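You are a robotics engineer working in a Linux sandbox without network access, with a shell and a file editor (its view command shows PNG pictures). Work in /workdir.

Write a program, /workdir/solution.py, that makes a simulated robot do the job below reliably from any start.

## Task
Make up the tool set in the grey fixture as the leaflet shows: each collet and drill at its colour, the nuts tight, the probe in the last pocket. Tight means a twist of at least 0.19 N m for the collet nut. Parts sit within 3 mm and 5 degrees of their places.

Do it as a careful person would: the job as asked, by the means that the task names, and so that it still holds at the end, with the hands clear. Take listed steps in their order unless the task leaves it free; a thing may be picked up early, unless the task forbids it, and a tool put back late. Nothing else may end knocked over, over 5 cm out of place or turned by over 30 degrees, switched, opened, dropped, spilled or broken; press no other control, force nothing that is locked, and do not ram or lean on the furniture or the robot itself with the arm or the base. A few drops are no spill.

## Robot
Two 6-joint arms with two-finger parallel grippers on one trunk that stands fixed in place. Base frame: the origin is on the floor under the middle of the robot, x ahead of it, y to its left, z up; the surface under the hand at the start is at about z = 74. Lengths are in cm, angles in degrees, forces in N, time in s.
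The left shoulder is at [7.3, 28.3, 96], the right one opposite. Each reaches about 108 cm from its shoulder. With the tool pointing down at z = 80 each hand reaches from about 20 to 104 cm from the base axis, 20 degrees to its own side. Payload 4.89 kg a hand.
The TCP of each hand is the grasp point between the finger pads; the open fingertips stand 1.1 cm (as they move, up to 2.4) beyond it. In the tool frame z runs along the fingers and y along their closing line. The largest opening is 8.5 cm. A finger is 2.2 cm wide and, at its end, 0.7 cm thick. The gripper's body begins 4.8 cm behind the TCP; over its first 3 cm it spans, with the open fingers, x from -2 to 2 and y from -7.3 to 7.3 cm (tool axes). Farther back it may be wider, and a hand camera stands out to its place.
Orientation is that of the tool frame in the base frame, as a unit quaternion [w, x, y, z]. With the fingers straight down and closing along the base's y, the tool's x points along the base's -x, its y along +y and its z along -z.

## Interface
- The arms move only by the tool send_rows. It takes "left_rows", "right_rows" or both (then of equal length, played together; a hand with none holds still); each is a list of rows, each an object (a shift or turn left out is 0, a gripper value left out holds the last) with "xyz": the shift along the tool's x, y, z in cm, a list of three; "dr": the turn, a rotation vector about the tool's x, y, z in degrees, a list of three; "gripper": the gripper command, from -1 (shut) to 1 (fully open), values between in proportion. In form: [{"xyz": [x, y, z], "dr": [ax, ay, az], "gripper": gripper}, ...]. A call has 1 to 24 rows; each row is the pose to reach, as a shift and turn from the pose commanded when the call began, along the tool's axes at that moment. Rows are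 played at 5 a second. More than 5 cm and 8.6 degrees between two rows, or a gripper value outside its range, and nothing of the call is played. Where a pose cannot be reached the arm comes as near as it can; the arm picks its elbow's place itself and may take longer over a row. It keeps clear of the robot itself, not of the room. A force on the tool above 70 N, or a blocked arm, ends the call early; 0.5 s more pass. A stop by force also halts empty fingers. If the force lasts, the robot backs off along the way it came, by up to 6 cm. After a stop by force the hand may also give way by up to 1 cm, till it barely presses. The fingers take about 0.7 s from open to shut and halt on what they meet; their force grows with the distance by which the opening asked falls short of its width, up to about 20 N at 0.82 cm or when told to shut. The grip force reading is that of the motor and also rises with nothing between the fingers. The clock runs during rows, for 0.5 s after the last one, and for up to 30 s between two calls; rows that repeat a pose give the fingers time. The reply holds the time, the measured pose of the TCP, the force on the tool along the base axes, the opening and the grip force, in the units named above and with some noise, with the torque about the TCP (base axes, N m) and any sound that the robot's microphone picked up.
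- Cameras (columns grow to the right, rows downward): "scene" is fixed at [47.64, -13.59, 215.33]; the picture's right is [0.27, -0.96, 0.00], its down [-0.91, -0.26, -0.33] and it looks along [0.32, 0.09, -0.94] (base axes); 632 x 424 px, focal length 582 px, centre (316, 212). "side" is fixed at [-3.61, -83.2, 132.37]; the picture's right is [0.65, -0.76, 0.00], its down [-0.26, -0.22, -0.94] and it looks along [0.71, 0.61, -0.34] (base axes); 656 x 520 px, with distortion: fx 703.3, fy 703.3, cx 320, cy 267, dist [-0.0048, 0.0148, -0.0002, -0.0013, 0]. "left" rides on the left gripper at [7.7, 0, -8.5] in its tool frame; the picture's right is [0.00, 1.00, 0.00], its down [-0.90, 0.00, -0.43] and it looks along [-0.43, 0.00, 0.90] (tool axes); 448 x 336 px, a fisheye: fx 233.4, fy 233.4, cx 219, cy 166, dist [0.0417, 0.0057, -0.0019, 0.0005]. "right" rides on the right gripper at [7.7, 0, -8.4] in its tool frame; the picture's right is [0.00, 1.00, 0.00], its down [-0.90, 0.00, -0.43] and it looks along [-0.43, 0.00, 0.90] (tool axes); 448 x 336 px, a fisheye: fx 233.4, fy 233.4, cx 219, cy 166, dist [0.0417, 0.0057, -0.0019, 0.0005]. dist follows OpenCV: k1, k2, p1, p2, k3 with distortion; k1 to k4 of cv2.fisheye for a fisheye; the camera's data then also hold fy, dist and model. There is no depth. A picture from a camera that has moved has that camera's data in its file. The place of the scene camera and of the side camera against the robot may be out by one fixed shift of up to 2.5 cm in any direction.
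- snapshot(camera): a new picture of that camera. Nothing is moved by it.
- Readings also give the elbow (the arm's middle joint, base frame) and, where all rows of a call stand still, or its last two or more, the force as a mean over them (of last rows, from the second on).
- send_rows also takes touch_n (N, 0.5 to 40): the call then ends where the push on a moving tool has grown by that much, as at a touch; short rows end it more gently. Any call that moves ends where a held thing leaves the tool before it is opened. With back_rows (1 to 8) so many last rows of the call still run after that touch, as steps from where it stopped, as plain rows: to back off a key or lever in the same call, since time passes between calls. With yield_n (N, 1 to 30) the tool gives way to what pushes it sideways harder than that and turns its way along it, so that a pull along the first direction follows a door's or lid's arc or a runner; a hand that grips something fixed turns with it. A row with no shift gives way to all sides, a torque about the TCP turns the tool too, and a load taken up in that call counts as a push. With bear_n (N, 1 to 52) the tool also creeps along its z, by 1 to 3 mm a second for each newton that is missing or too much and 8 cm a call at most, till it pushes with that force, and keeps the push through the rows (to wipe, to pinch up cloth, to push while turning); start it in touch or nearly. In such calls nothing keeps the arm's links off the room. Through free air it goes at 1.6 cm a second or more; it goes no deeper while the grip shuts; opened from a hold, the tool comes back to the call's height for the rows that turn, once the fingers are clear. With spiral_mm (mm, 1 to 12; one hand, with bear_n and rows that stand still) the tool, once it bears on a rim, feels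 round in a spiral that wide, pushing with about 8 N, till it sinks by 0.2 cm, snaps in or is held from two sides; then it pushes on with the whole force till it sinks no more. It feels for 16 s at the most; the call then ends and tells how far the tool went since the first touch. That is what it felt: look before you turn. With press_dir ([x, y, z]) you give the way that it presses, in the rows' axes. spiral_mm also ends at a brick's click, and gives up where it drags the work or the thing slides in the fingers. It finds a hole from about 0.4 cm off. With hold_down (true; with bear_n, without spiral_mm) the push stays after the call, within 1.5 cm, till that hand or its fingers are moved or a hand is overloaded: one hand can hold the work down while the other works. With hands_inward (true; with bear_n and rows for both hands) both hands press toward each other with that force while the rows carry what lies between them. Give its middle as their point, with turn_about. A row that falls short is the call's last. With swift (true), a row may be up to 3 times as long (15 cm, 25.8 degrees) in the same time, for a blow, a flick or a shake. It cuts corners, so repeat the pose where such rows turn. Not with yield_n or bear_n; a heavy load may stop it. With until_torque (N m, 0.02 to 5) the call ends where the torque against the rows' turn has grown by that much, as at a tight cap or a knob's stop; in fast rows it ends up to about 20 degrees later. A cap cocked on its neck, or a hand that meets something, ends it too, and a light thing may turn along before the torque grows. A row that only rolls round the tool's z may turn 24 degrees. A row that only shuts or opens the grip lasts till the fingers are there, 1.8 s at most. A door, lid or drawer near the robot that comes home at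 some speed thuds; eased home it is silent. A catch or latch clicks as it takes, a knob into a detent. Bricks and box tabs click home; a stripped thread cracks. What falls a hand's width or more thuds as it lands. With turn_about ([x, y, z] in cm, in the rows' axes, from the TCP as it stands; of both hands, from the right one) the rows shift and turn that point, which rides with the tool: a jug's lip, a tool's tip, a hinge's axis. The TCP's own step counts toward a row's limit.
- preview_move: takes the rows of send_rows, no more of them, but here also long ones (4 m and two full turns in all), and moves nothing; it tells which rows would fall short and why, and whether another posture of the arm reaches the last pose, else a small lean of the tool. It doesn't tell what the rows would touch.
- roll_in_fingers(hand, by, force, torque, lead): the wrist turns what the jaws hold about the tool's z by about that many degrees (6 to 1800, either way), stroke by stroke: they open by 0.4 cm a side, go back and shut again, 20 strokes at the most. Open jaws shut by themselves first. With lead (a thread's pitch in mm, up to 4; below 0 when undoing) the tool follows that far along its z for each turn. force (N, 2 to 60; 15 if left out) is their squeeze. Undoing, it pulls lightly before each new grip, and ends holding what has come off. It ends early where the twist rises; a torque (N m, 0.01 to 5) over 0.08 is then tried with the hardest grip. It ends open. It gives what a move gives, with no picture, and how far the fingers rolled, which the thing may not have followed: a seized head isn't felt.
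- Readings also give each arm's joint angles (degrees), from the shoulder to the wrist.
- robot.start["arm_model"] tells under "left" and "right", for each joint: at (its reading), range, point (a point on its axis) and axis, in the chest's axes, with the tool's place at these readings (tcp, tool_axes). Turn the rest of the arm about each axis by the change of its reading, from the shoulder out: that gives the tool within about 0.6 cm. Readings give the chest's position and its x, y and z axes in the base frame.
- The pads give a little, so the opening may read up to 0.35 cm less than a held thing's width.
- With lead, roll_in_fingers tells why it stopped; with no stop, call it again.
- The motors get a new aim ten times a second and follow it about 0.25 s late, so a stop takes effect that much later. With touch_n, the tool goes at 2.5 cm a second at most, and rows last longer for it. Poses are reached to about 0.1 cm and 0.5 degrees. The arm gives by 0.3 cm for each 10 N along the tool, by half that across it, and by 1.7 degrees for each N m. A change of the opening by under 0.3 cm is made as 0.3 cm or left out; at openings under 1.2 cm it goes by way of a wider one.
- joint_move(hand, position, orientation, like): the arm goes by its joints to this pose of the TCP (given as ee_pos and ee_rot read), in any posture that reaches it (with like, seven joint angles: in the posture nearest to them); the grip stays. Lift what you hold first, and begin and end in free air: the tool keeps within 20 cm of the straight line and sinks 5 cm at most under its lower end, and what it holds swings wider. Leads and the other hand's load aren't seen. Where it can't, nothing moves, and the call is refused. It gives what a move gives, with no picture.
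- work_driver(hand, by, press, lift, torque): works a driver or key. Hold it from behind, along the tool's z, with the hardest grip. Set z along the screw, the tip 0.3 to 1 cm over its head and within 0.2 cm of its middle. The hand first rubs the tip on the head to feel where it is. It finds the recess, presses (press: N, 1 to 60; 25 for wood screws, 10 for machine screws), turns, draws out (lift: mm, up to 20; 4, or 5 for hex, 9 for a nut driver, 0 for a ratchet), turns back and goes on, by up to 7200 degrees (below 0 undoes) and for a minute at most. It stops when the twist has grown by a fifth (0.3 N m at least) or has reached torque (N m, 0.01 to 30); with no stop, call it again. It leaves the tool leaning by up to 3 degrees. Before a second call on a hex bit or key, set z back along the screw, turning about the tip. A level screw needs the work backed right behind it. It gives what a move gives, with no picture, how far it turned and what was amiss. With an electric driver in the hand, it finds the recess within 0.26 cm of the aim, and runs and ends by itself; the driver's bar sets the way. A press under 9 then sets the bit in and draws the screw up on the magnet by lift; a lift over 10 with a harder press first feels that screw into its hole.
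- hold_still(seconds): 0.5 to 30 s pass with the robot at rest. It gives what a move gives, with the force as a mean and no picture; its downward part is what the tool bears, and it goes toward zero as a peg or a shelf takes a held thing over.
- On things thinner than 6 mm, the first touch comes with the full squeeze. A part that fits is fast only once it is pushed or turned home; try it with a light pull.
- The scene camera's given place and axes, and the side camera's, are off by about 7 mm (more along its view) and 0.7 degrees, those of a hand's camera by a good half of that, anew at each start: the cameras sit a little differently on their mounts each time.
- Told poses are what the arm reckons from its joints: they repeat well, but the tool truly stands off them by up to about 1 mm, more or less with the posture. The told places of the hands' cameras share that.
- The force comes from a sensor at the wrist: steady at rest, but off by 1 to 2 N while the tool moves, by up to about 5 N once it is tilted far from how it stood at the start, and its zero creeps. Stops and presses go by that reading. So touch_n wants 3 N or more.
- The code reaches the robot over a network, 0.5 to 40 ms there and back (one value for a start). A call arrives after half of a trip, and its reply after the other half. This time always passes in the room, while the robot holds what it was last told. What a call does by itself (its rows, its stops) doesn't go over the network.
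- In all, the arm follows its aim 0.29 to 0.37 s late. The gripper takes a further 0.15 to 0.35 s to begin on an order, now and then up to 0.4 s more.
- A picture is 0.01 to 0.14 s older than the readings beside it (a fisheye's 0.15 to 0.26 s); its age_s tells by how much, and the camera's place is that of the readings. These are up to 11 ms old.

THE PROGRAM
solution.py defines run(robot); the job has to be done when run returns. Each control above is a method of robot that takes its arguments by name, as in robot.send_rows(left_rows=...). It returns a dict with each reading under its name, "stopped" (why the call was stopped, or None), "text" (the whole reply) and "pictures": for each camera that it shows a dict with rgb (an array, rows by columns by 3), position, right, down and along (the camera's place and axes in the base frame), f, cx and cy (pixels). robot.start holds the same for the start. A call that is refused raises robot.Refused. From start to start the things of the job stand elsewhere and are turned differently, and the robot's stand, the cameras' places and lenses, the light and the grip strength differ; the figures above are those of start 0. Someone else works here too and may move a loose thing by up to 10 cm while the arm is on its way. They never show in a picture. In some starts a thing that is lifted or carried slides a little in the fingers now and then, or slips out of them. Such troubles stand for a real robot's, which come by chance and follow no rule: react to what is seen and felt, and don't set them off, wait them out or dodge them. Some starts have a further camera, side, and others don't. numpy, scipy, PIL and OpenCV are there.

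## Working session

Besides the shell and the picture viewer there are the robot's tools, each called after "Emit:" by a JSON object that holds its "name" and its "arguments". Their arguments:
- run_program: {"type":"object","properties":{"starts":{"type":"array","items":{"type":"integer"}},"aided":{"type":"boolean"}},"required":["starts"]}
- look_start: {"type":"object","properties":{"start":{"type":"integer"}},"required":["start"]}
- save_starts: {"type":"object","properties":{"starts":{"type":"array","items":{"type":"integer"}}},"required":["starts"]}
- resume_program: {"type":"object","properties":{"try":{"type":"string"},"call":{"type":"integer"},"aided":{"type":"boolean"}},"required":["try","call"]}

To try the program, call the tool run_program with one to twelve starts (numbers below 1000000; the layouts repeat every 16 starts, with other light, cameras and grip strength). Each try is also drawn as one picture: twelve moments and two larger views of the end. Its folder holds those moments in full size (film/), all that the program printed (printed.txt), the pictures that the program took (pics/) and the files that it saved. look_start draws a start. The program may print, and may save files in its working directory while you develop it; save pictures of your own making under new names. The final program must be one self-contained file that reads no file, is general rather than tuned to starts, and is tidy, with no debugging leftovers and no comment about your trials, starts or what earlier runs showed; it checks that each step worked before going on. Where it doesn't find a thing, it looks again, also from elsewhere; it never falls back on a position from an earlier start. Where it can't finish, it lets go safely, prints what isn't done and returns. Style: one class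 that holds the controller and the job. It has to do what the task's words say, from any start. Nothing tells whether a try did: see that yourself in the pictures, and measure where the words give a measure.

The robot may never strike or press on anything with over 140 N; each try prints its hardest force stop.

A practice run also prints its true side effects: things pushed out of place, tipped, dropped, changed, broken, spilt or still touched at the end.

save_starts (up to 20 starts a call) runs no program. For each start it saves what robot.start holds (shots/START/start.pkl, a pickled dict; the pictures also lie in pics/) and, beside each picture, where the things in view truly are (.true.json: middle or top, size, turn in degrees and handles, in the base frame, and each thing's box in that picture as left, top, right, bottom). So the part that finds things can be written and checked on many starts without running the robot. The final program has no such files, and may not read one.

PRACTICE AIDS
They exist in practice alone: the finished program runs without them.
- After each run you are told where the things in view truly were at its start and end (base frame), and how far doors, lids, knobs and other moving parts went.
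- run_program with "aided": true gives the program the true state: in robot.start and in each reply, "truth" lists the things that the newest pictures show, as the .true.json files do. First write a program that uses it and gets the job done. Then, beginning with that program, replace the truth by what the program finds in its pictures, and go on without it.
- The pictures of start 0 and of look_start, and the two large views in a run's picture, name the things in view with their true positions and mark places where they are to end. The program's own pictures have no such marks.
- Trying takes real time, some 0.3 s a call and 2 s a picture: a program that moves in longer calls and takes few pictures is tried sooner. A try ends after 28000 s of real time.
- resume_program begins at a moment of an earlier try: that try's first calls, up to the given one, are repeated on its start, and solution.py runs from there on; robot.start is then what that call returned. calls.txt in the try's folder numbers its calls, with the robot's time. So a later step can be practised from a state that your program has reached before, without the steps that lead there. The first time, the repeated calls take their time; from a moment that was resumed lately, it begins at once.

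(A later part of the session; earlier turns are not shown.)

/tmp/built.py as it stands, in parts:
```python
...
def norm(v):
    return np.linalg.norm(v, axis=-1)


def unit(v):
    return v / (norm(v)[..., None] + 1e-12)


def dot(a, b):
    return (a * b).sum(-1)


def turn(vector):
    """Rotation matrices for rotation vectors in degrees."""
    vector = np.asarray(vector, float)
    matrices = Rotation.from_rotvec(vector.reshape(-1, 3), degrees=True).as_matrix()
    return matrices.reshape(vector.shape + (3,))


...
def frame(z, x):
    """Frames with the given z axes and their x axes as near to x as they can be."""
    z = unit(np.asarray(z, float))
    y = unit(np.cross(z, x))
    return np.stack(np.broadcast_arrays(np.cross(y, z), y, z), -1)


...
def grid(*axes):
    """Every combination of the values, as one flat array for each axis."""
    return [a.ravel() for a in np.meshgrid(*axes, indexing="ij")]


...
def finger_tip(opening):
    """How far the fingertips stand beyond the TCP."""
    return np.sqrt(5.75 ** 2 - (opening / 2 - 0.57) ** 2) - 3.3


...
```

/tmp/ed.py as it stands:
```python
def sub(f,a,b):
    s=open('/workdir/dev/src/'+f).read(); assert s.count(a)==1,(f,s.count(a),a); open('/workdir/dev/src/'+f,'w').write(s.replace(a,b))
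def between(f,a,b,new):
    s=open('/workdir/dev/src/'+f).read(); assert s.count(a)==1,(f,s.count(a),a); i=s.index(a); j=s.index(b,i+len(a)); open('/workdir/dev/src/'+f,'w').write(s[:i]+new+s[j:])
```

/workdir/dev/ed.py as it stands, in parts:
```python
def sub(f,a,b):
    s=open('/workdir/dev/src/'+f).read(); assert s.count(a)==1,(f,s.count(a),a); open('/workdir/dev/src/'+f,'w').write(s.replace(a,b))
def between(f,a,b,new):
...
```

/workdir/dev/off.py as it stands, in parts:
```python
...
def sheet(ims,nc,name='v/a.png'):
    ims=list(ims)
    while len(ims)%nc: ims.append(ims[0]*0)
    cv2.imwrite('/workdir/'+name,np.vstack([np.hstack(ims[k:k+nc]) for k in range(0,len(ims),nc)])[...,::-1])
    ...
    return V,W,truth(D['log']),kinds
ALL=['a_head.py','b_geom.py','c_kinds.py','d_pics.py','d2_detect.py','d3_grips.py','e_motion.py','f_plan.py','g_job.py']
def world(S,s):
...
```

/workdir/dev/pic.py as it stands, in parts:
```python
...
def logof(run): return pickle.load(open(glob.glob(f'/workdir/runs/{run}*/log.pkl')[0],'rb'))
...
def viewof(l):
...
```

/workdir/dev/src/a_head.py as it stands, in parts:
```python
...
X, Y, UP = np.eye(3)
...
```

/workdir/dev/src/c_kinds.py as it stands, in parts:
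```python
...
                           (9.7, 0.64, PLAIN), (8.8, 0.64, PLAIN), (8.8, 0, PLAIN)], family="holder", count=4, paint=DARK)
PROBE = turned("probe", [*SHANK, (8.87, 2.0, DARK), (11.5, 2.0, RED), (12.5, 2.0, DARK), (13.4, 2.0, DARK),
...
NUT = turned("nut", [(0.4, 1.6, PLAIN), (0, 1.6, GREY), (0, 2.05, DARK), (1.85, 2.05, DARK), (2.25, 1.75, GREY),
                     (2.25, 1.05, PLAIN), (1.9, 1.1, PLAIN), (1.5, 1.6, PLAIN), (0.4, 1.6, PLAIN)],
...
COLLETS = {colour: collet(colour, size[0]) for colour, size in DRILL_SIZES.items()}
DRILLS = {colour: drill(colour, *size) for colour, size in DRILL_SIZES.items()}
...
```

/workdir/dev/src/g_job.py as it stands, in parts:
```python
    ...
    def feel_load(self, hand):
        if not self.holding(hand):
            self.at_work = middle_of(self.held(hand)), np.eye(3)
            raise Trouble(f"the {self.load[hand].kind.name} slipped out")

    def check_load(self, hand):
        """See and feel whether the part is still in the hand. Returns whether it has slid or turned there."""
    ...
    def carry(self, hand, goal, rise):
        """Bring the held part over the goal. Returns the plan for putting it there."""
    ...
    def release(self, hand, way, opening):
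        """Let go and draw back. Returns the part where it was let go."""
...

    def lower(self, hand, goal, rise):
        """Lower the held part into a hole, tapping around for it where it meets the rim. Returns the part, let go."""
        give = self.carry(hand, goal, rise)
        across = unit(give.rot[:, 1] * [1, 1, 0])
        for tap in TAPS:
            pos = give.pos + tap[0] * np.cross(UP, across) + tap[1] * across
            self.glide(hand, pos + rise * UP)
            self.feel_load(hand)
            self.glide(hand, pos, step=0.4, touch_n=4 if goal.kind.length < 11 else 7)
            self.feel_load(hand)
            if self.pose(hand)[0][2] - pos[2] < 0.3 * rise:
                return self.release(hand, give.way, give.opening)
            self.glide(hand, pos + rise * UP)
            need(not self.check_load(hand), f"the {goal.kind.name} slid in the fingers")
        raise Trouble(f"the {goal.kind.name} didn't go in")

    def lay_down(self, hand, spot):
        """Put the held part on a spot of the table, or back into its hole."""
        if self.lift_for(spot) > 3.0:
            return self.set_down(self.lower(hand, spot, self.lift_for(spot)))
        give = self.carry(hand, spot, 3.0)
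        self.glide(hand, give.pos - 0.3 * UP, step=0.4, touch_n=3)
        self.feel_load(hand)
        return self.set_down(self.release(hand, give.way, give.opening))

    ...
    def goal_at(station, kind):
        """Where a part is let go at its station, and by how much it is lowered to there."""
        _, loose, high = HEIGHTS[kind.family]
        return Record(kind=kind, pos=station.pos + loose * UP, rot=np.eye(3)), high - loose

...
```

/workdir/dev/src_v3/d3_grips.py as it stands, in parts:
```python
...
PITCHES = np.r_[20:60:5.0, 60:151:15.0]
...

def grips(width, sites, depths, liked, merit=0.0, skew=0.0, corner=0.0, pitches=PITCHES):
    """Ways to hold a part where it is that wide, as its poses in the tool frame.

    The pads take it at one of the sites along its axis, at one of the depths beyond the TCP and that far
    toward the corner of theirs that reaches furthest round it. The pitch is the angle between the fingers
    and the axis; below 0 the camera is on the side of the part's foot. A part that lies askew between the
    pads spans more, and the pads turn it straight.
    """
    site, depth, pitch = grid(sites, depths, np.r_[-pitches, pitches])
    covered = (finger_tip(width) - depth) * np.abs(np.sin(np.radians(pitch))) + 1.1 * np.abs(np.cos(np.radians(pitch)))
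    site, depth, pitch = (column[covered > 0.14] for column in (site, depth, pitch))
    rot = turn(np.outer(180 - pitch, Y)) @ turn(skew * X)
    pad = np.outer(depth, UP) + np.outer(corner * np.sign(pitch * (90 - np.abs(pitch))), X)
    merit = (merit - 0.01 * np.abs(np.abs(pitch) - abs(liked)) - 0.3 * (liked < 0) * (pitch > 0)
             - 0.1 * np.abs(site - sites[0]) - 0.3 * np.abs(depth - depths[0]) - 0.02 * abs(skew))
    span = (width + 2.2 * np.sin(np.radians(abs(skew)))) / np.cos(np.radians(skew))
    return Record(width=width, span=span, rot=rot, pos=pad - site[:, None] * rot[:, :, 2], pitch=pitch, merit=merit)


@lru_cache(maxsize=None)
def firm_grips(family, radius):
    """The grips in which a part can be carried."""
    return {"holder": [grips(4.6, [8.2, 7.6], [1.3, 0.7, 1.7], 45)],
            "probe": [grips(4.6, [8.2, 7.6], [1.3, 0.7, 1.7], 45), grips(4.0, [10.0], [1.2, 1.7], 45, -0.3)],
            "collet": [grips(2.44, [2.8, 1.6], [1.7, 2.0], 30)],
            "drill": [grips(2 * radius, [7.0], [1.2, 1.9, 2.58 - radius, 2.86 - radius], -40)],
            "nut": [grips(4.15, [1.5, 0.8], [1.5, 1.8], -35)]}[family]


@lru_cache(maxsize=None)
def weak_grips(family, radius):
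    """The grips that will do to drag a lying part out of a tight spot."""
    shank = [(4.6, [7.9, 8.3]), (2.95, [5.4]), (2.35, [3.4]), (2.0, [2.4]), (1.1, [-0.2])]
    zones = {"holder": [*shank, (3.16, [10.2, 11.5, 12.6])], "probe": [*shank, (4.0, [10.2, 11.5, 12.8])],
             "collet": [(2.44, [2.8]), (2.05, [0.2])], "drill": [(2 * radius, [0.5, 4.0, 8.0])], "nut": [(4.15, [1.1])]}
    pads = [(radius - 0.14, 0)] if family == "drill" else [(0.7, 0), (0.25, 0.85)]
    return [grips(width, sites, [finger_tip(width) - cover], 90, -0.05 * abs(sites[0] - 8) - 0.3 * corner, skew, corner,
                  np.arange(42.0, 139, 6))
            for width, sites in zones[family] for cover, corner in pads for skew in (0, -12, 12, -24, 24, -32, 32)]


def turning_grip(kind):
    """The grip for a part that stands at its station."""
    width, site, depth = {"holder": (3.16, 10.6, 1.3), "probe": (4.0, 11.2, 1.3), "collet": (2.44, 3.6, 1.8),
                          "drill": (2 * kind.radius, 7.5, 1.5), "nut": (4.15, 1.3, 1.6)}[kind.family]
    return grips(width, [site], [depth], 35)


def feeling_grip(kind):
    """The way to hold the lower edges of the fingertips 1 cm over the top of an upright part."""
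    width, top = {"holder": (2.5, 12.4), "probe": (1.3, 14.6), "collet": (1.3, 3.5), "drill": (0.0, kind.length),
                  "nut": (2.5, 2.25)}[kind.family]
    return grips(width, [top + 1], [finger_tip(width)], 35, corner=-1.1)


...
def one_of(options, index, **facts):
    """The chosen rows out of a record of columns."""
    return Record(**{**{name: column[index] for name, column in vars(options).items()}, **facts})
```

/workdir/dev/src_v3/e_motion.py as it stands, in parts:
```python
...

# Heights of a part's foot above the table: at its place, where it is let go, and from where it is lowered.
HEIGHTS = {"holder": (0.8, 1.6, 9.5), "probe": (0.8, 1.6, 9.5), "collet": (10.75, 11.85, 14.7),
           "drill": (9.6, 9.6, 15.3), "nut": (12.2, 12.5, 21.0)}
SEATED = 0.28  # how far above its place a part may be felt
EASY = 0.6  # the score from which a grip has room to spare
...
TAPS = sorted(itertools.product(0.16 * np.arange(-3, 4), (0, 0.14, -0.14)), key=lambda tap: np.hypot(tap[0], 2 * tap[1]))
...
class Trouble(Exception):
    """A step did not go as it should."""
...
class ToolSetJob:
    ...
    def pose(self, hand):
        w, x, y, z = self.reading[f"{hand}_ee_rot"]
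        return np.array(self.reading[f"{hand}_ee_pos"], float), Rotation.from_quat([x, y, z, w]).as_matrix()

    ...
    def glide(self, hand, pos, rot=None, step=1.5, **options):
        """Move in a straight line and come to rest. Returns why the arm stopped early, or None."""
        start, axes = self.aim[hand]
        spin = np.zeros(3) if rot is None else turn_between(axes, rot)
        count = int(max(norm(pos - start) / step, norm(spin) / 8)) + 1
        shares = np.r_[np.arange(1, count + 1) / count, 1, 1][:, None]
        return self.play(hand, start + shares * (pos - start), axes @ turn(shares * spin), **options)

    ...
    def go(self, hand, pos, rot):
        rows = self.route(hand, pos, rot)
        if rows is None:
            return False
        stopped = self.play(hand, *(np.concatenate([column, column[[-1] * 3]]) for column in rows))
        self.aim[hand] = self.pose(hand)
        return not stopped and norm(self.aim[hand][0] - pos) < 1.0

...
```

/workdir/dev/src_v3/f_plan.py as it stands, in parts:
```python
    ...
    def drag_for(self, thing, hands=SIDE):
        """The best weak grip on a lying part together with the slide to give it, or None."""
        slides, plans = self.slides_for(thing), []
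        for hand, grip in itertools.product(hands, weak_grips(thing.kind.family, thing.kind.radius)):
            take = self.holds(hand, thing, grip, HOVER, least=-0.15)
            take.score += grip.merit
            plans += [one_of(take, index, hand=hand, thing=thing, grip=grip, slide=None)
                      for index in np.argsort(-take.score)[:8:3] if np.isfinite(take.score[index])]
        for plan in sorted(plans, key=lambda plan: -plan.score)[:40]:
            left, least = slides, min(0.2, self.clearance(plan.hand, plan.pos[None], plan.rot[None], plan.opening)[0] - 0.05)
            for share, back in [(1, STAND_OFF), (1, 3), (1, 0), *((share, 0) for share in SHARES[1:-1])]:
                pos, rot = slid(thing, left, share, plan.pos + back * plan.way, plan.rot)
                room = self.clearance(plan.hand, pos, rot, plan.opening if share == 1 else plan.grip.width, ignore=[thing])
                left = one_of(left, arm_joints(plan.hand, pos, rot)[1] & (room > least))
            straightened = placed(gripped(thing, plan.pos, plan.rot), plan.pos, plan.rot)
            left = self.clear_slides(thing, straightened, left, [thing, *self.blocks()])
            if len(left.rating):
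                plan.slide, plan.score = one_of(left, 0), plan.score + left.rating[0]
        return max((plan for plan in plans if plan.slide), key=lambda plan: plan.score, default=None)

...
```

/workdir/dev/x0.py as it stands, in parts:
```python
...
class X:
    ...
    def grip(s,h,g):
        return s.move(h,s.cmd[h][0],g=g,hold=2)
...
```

```bash
cd /workdir/dev; python3 - <<'E'
from ed import *
between('d3_grips.py','def grips(width','@lru_cache(maxsize=None)\ndef firm_grips','''def grips(width, sites, depths, liked, merit=0.0, skew=0.0, corner=0.0, pitches=PITCHES, ends=(-9, 30)):
    """Ways to hold a part where it is that wide, as its poses in the tool frame.

    The pads take it at one of the sites along its axis, at one of the depths beyond the TCP and that far
    toward the corner of theirs that reaches furthest round it. The pitch is the angle between the fingers
    and the axis; below 0 the camera is on the side of the part's foot. A part that lies askew between the
    pads spans more, and the pads turn it straight. Between its ends the pads have to reach past the axis.
    """
    site, depth, pitch = grid(sites, depths, np.r_[-pitches, pitches])
    rot = turn(np.outer(180 - pitch, Y)) @ turn(skew * X)
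    pos = np.outer(depth, UP) + np.outer(corner * np.sign(pitch * (90 - np.abs(pitch))), X) - site[:, None] * rot[:, :, 2]
    tip = (np.linspace(-1.1, 1.1, 9)[:, None] * X + finger_tip(width) * UP - pos[:, None]) * [1, 0, 1]
    axis = unit(rot[:, None, :, 2] * [1, 0, 1])
    along, past = dot(tip, axis) / np.cos(np.radians(skew)), dot(tip, np.cross(axis, Y)) * np.sign(pitch)[:, None]
    reach = np.where((along > ends[0]) & (along < ends[1]), past, 0).max(1)
    merit = (merit - 0.01 * np.abs(np.abs(pitch) - abs(liked)) - 0.3 * (liked < 0) * (pitch > 0) - 0.02 * abs(skew)
             - 0.1 * np.abs(site - sites[0]) - 0.3 * np.abs(depth - depths[0]) + np.minimum(reach - 0.6, 0)
             - 0.03 * abs(skew) * (np.minimum(site - ends[0], ends[1] - site) < 1))
    span = (width + 2.2 * np.sin(np.radians(abs(skew)))) / np.cos(np.radians(skew))
    return one_of(Record(rot=rot, pos=pos, pitch=pitch, merit=merit), reach > 0.14, width=width, span=span)


''')
sub('d3_grips.py','''[grips(4.6, [8.2, 7.6], [1.3, 0.7, 1.7], 45), grips(4.0, [10.0], [1.2, 1.7], 45, -0.3)]''','''[grips(4.0, [10.1, 10.6], [1.3, 0.7, 1.7], 45), grips(4.6, [8.3], [1.3, 0.7, 1.7], 90, -0.8)]''')
between('d3_grips.py','def weak_grips(family, radius):','def turning_grip','''def weak_grips(family, radius, length):
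    """The grips that will do to drag a lying part out of a tight spot."""
    shank = [(4.6, [7.9, 8.3]), (2.95, [5.4]), (2.35, [3.4]), (2.0, [2.6]), (1.1, [0.4, -0.2])]
    zones = {"holder": [*shank, (3.16, [10.2, 11.3, 12.0, 12.6])], "probe": [*shank, (4.0, [10.2, 11.5, 12.8])],
             "collet": [(2.44, [2.8]), (2.05, [0.4])], "drill": [(2 * radius, [0.5, 4.0, 8.0])], "nut": [(4.15, [1.1])]}
    pads = [(radius - 0.14, 0)] if family == "drill" else [(0.7, 0), (0.25, 0.85)]
    options = [grips(width, sites, [finger_tip(width) - cover], 90, -0.05 * abs(sites[0] - 8), skew, corner,
                     np.arange(42.0, 139, 6), (0.25, length - 0.3))
               for width, sites in zones[family] for cover, corner in pads for skew in (0, -12, 12, -24, 24, -32, 32)]
    return [grip for grip in options if len(grip.pos)]


''')
sub('f_plan.py','weak_grips(thing.kind.family, thing.kind.radius)','weak_grips(thing.kind.family, thing.kind.radius, thing.kind.length)')
between('e_motion.py',"# Heights of a part's foot",'SEATED =','''# Heights of a part's foot above the table: at its place, where it is let go, the highest at which it counts
# as being in its hole, and from where it is lowered.
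HEIGHTS = {"holder": (0.8, 1.6, 4.0, 10.0), "probe": (0.8, 1.6, 4.0, 10.0), "collet": (10.75, 11.85, 12.7, 15.5),
           "drill": (9.6, 9.6, 10.6, 16.6), "nut": (12.2, 12.5, 14.0, 22.0)}
''')
sub('g_job.py','_, loose, high = HEIGHTS[kind.family]','_, loose, _, high = HEIGHTS[kind.family]')
between('g_job.py','    def lower(self','    def lay_down','''    def lower(self, hand, goal, rise):
        """Lower the held part into a hole, tapping around for it where it meets the rim. Returns the part, let go."""
        give, (_, loose, within, _) = self.carry(hand, goal, rise), HEIGHTS[goal.kind.family]
        for tap in TAPS:
            across = unit(give.rot[:, 1] * [1, 1, 0])
            pos = give.pos + tap[0] * np.cross(UP, across) + tap[1] * across
            self.at_work = goal.pos, np.eye(3)
            self.glide(hand, pos + rise * UP)
            self.feel_load(hand)
            self.glide(hand, pos, step=0.4, touch_n=4 if goal.kind.length < 11 else 7)
            self.feel_load(hand)
            if self.pose(hand)[0][2] - pos[2] < within - loose:
                return self.release(hand, give.way, give.opening)
            self.glide(hand, pos + rise * UP)
            if self.check_load(hand):
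                give = self.carry(hand, goal, rise)
        raise Trouble(f"the {goal.kind.name} didn't go in")

''')
E
cat > gchk.py <<'E'
from pic import *
for k in [HOLDER,PROBE,NUT,COLLETS['red'],DRILLS['red'],DRILLS['yellow']]:
    print(k.name,[len(g.pos) for g in firm_grips(k.family,k.radius)],[np.round(g.merit.max(),2) for g in firm_grips(k.family,k.radius)],sum(len(g.pos) for g in weak_grips(k.family,k.radius,k.length)),len(turning_grip(k).pos),len(feeling_grip(k).pos))
E
python3 gchk.py; sed 's#/src/#/src_v3/#' off.py > /tmp/off.py; sed 's#/workdir/dev#/tmp#' pic.py > /tmp/pic.py; sed 's/k.radius,k.length/k.radius/' gchk.py > /tmp/gchk.py; cd /tmp; python3 gchk.py; rm /tmp/off.py /tmp/pic.py
```

```text
holder [180] [np.float64(0.0)] 4754 30 28
probe [180, 90] [np.float64(0.0), np.float64(-0.8)] 4522 30 28
nut [120] [np.float64(0.0)] 476 30 28
red collet [120] [np.float64(0.0)] 952 30 28
red drill [118] [np.float64(0.0)] 714 30 28
yellow drill [120] [np.float64(0.0)] 714 30 28
holder [180] [np.float64(0.0)] 4284 30 28
probe [180, 60] [np.float64(0.0), np.float64(-0.3)] 4284 30 28
nut [120] [np.float64(0.0)] 476 30 28
red collet [120] [np.float64(0.0)] 952 30 28
red drill [118] [np.float64(0.0)] 714 30 28
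yellow drill [120] [np.float64(0.0)] 714 30 28
```

```bash
cd /workdir/dev; python3 - <<'E'
from pic import *
ims=[]
for run,a,b in (('021_start32',1684,1695),('021_start37',446,493)):
    L=logof(run); P=[l for l in L if 'pic' in l and a<=l['n']<=b]
    if run[-1]=='7':
        V=[(norm(viewof(l).pos-[88,18,90]),i) for i,l in enumerate(P)]; P=[P[i] for _,i in sorted(V)[:6]]
    print([l['n'] for l in P])
    ims+=[cv2.imdecode(l['pic']['rgb'],-1) for l in P]
sheet(ims,4)
E
```

```text
[1685, 1687, 1689, 1691, 1693, 1695]
[460, 464, 466, 468, 456, 454]
```

View /workdir/v/a.png

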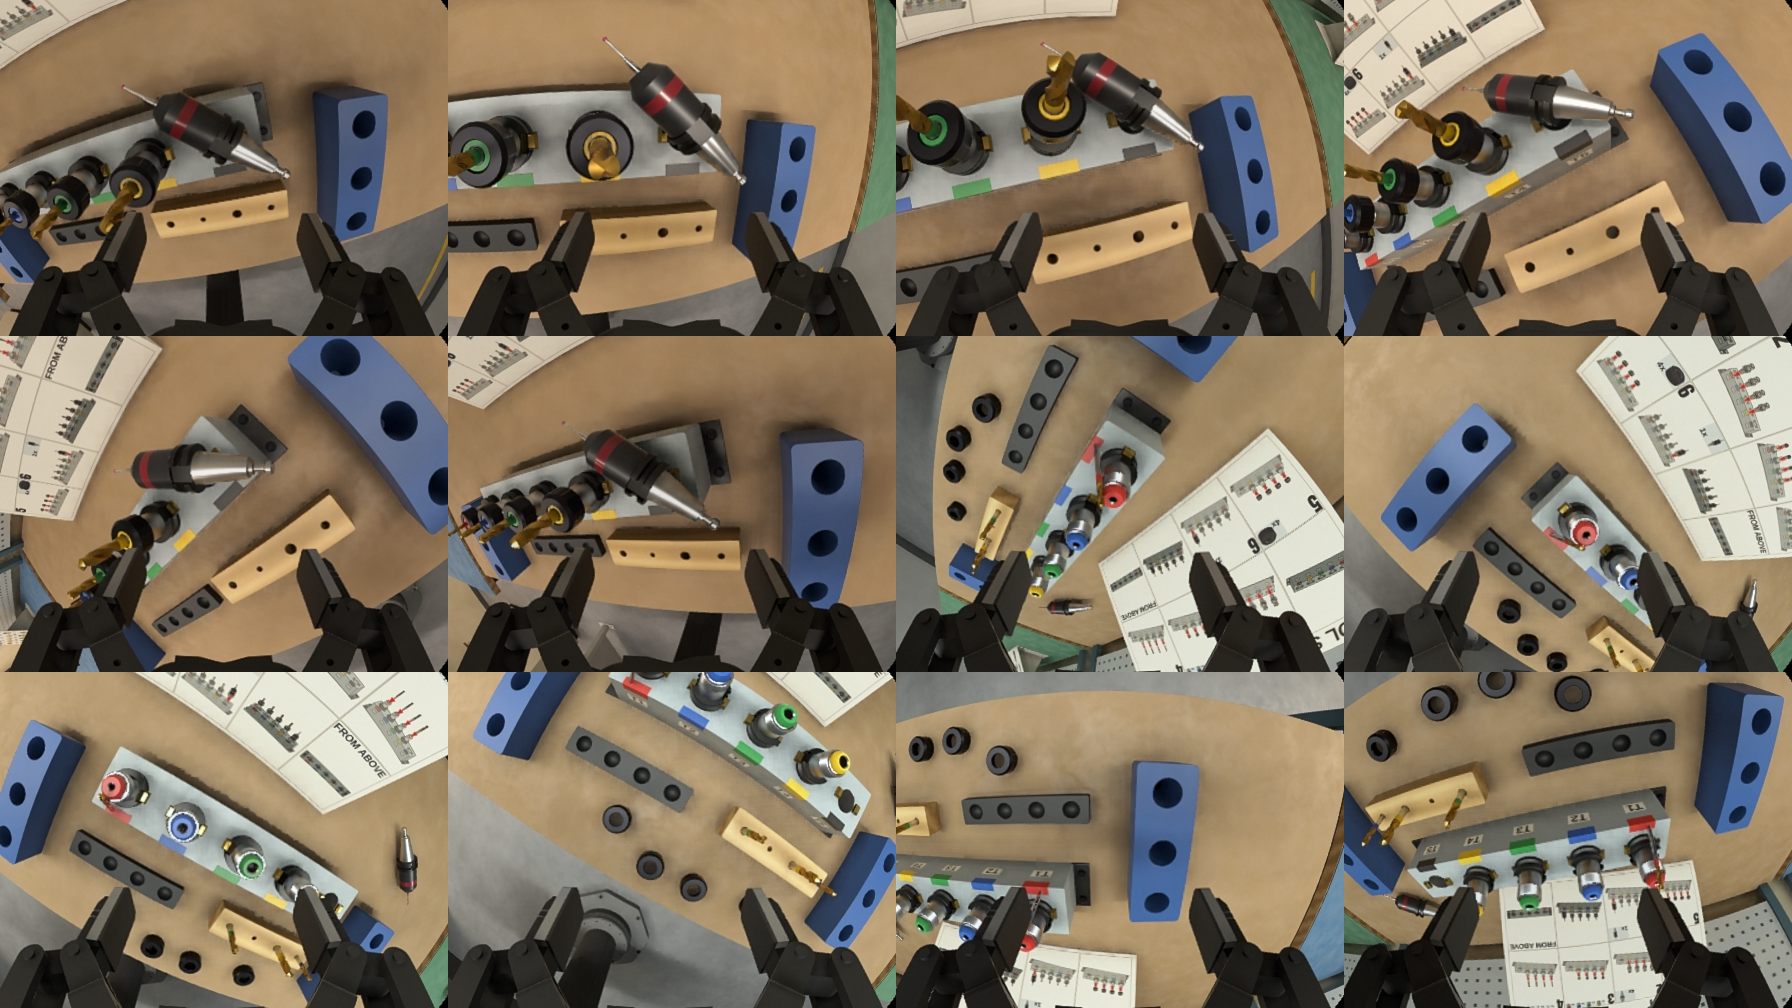

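```bash
cd /workdir/dev; wc -l src/*.py; cat mk.sh; ls /workdir/runs | tail -8; cat src/a_head.py src/c_kinds.py
```

```text
    24 src/a_head.py
   131 src/b_geom.py
   163 src/c_kinds.py
   181 src/d2_detect.py
    97 src/d3_grips.py
   248 src/d_pics.py
   357 src/e_motion.py
   175 src/f_plan.py
    50 src/f_survey0.py
   393 src/g_job.py
   141 src/z_dev.py
  1960 total
#!/bin/bash
cd /workdir/dev/src
cat a_head.py b_geom.py c_kinds.py d_pics.py d2_detect.py d3_grips.py e_motion.py f_plan.py g_job.py $@ > /workdir/solution.py
python3 -m py_compile /workdir/solution.py && wc -l /workdir/solution.py
020_start10
020_start11
020_start2
020_start4
021_start32
021_start35
021_start37
021_start38
"""Make up the tool set as the leaflet shows: holders, collets, drills, nuts and, last, the probe.

The hand cameras are calibrated on the fixture and find every thing by fitting its outline to their
pictures. Grasps and paths are searched against the things found, and each step is checked by sight
or by feel. Lengths are in cm, angles in degrees, forces in N and torques in N m.
"""
import itertools
from contextlib import suppress
from functools import lru_cache
from types import SimpleNamespace as Record

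import cv2
import numpy as np
from scipy.spatial.transform import Rotation

X, Y, UP = np.eye(3)
SIDE = {"left": 1, "right": -1}
TABLE = 74.0
OPEN = 8.5
LENS = np.array([7.68, 0.0, -8.43])
LENS_AXES = np.array([[0, 1, 0], [-0.9025, 0, -0.4308], [-0.4308, 0, 0.9025]]).T
STAND_OFF = 6.0  # from where the hand goes straight in to a grip
FAR = 3.0  # clearances beyond this are all alike


# ----------------------------------------------------------------------------------- shapes

PLAIN, STEEL, DARK, GREY, LIGHT, WOOD, GOLD, RED, BLUE, GREEN, YELLOW, BARE = range(-1, 11)
METALS = STEEL, GREY, LIGHT
COLOURS = {"red": RED, "blue": BLUE, "green": GREEN, "yellow": YELLOW}
CELL, RIM = 0.05, 9.5  # the raster that holds the distance to a turned part, and its margin


def creases(rows):
    """Edge points, each with its tangent and the normal, inward way and material of its two faces."""
    fields = ("point", "tangent", "normal", "inward", "material")
    return Record(**{name: np.array(column) for name, column in zip(fields, zip(*rows))})


def turned(name, profile, **facts):
    """A solid of revolution about z from rows of (height, radius, material from there on)."""
    corners = np.array([row[:2] for row in profile], float)
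    materials = np.array([row[2] for row in profile[:-1]])
    ways = unit(np.diff(corners, axis=0))
    rows, walls, skin = [], [], []
    for i, (height, radius) in enumerate(corners[1:-1]):
        for out in heading(np.linspace(0, 360, int(8 + 14 * radius), endpoint=False)):
            before, after = (a * UP + r * out for a, r in ways[i:i + 2])
            rows.append((height * UP + radius * out, np.cross(UP, out),
                         [a * out - r * UP for a, r in ways[i:i + 2]], [-before, after], materials[i:i + 2]))
    for start, end, way, material in zip(corners, corners[1:], ways, materials):
        if end[0] - start[0] > 0.25:
            shares = np.linspace(0, 1, int((end[0] - start[0]) / 0.3) + 3)[1:-1, None]
            walls += [(*point, *way, material) for point in start + shares * (end - start)]
        for height, radius in np.linspace(start, end, int(norm(end - start)) + 2)[:-1]:
            skin += [(*(height * UP + radius * out), 0) for out in heading(np.arange(0, 360, 45.0))]
    length, radius = corners.max(0)
    solid = np.zeros((int((radius + RIM) / CELL), int((length + 2 * RIM) / CELL)), np.uint8)
    cv2.fillPoly(solid, [np.round((corners + [RIM, 0]) / CELL).astype(np.int32)], 1)
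    outside, inside = (cv2.distanceTransform(mask, cv2.DIST_L2, cv2.DIST_MASK_PRECISE) for mask in (1 - solid, solid))
    return Record(name=name, boxes=None, length=length, radius=radius, middle=length / 2 * UP, creases=creases(rows),
                  walls=np.array(walls), spheres=np.unique(np.round(skin, 2), axis=0),
                  distance=(outside - inside) * CELL, **facts)


def cuboid(name, size, top=PLAIN, sides=PLAIN, extras=(), marks=(), count=1, holds=(), holes=()):
    """A block that stands on its origin; extras are further (middle, half size) boxes.

    The families of parts that it holds stand with their feet at its holes.
    """
    half, rows = np.array(size) / 2, list(marks)
    for (i, j), a, b in itertools.product(((2, 0), (2, 1), (0, 1)), (1, -1), (1, -1)):
        one, other, along = a * np.eye(3)[i], b * np.eye(3)[j], np.eye(3)[3 - i - j]
        for share in np.linspace(-0.85, 0.85, int(2 * half @ along / 0.6) + 2):
            rows.append(((one + other + share * along + UP) * half, along, [one, other], [-other, -one],
                         [top if one[2] > 0 else sides, sides]))
    return Record(name=name, boxes=np.array([(half * UP, half), *extras], float), paint=top, count=count,
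                  length=size[2], radius=norm(half[:2]), middle=size[2] * UP, creases=creases(rows),
                  family="block", holds=holds, holes=holes)


def collet(colour, bore):
    paint = COLOURS[colour]
    return turned(f"{colour} collet",
                  [(0, bore, STEEL), (0, 0.85, STEEL), (2.55, 1.2, paint), (2.75, 1.22, paint), (3.5, 0.87, paint),
                   (3.5, bore, PLAIN), (0, bore, PLAIN)], family="collet", count=1, paint=paint)


def drill(colour, radius, length):
    paint = COLOURS[colour]
    return turned(f"{colour} drill",
                  [(0, 0, PLAIN), (0, radius, PLAIN), (4.9, radius, paint), (5.73, radius, GOLD),
                   (length - 0.6 * radius, radius, GOLD), (length, 0, GOLD)],
                  family="drill", count=1, paint=paint)


SHANK = [(0, 0, STEEL), (0, 0.4, STEEL), (0.2, 0.55, STEEL), (0.65, 0.55, STEEL), (0.9, 0.35, STEEL),
         (1.8, 0.35, STEEL), (1.8, 0.52, STEEL), (2.1, 0.52, STEEL), (2.1, 0.88, STEEL),
         (6.87, 1.59, DARK), (6.87, 2.25, DARK), (8.87, 2.25, DARK)]
HOLDER = turned("holder", [*SHANK, (8.87, 1.55, STEEL), (12.4, 1.55, LIGHT), (12.4, 1.33, PLAIN), (9.7, 1.0, LIGHT),
                           (9.7, 0.64, PLAIN), (8.8, 0.64, PLAIN), (8.8, 0, PLAIN)], family="holder", count=4, paint=DARK)
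PROBE = turned("probe", [*SHANK, (8.87, 2.0, DARK), (11.5, 2.0, RED), (12.5, 2.0, DARK), (13.4, 2.0, DARK),
                         (14.6, 0.92, DARK), (14.6, 0.25, PLAIN), (15.7, 0.25, PLAIN), (16.2, 0.12, PLAIN),
                         (18.6, 0.12, PLAIN), (18.6, 0, PLAIN)], family="probe", count=1, paint=DARK)
NUT = turned("nut", [(0.4, 1.6, PLAIN), (0, 1.6, GREY), (0, 2.05, DARK), (1.85, 2.05, DARK), (2.25, 1.75, GREY),
                     (2.25, 1.05, PLAIN), (1.9, 1.1, PLAIN), (1.5, 1.6, PLAIN), (0.4, 1.6, PLAIN)],
             family="nut", count=4, paint=DARK)
DRILL_SIZES = {"red": (0.3, 8.8), "blue": (0.4, 9.3), "green": (0.5, 9.8), "yellow": (0.6, 10.3)}
COLLETS = {colour: collet(colour, size[0]) for colour, size in DRILL_SIZES.items()}
DRILLS = {colour: drill(colour, *size) for colour, size in DRILL_SIZES.items()}
PARTS = [PROBE, HOLDER, NUT, *COLLETS.values(), *DRILLS.values()]

POCKETS = np.outer([16, 8, 0, -8, -16], Y) + 7.5 * UP
FIXTURE = cuboid(
    "fixture", (8, 40, 7.5), LIGHT, PLAIN,
    extras=[((0, 0, 0.55), (4, 22.5, 0.55)), *((pocket + 0.4 * UP, (0.8, 2.7, 0.4)) for pocket in POCKETS)],
    marks=[(pocket + 1.67 * out, np.cross(UP, out), [UP, -out], [out, -UP], [LIGHT, PLAIN])
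           for pocket in POCKETS for out in heading(np.r_[-48:49:8.0, 132:229:8.0])],
    holds=("holder", "probe"), holes=POCKETS - 6.3 * UP)
RACK = cuboid("rack", (20.8, 6.9, 7.5), BLUE, BLUE, count=2, holds=("holder", "probe"),
              holes=[(x, 0, 0.6) for x in (-7.4, 0, 7.4)])
TRAY = cuboid("tray", (4, 20, 1.4), DARK, DARK, holds=("collet",), holes=[(0, y, 0.45) for y in (-7.5, -2.5, 2.5, 7.5)])
BLOCK = cuboid("drill block", (5, 20, 3.4), WOOD, holds=("drill",), holes=[(0, y, 0.6) for y in (-7.5, -2.5, 2.5, 7.5)])
LEAFLET_FOOT = cuboid("leaflet", (6, 42, 0.1), LIGHT, PLAIN)
LEAFLET = cuboid("leaflet", (0.3, 42, 29.7), LIGHT, LIGHT, extras=[((7, 0, 13), (7.6, 21.6, 17.5))])


def unseen(pos, size, rot=np.eye(3)):
    """A space that the arms keep out of because nothing is known of it."""
    return Record(kind=cuboid("unseen space", size), pos=pos, rot=rot)


def distance_to(thing, points):
    """The signed distance from the points to the thing."""
    local, kind = (points - thing.pos) @ thing.rot, thing.kind
    if kind.boxes is None:
        rows, columns = kind.distance.shape
        row = np.minimum(norm(local[..., :2]) / CELL + 0.5, rows - 1).astype(int)
        return kind.distance[row, np.clip((local[..., 2] + RIM) / CELL + 0.5, 0, columns - 1).astype(int)]
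    nearest = np.inf
    for middle, half in kind.boxes:
        beyond = np.abs(local - middle) - half
        nearest = np.minimum(nearest, norm(np.maximum(beyond, 0)) + np.minimum(beyond.max(-1), 0))
    return nearest


def middle_of(thing):
    return thing.pos + thing.rot @ thing.kind.middle


def contour(thing, eye, whole=False):
    """The points of the thing's outline as seen from the eye: place, tangent, inward way and material.

    Unless the whole is asked for, these are only the points that their material's colour marks.
    """
    edges, local, unmarked = thing.kind.creases, (eye - thing.pos) @ thing.rot, PLAIN - whole
    shown = np.where(dot(edges.normal, (local - edges.point)[:, None]) > 0, edges.material, PLAIN - 1)
    keep = np.flatnonzero((shown.max(1) > unmarked) & (shown[:, 0] != shown[:, 1]))
    face = shown[keep].argmax(1)
    parts = [(edges.point[keep], edges.tangent[keep], edges.inward[keep, face], shown[keep, face])]
    if thing.kind.boxes is None:
        height, radius, rise, spread, material = thing.kind.walls.T
        grazing = (radius + spread / rise * (local[2] - height)) / (norm(local[:2]) + 1e-6)
        keep = (np.abs(grazing) < 1) & (material > unmarked)
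        shown = np.where((material == STEEL) & (not whole), 0.8 * radius, radius)  # the rim of steel mirrors the table
        for side in (1, -1):
            out = heading(np.degrees(np.arctan2(local[1], local[0]) + side * np.arccos(grazing[keep])))
            parts.append((shown[keep, None] * out + height[keep, None] * UP,
                          spread[keep, None] * out + rise[keep, None] * UP, -out, material[keep].astype(int)))
    point, tangent, inward, material = (np.concatenate(column) for column in zip(*parts))
    point, keep = point @ thing.rot.T + thing.pos, slice(None)
    if thing.kind.boxes is None:
        sight = point + np.geomspace(0.3, 9, 14)[:, None, None] * unit(eye - point)
        keep = distance_to(thing, sight).min(0) > np.where((material == STEEL) & (not whole), -0.4, -0.11)
        keep &= (material != LIGHT) | (whole or thing.rot[2, 2] > 0.7)  # steel shines white only where it faces up
    return point[keep], tangent[keep] @ thing.rot.T, inward[keep] @ thing.rot.T, material[keep]


def bounds(thing):
    """The lowest and the highest corner of an upright box around the thing."""
    if thing.kind.boxes is None:
        ends = np.array([thing.pos, thing.pos + thing.kind.length * thing.rot[:, 2]])
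        return ends.min(0) - thing.kind.radius, ends.max(0) + thing.kind.radius
    middles = thing.kind.boxes[:, 0] @ thing.rot.T + thing.pos
    halves = thing.kind.boxes[:, 1] @ np.abs(thing.rot.T)
    return (middles - halves).min(0), (middles + halves).max(0)
```

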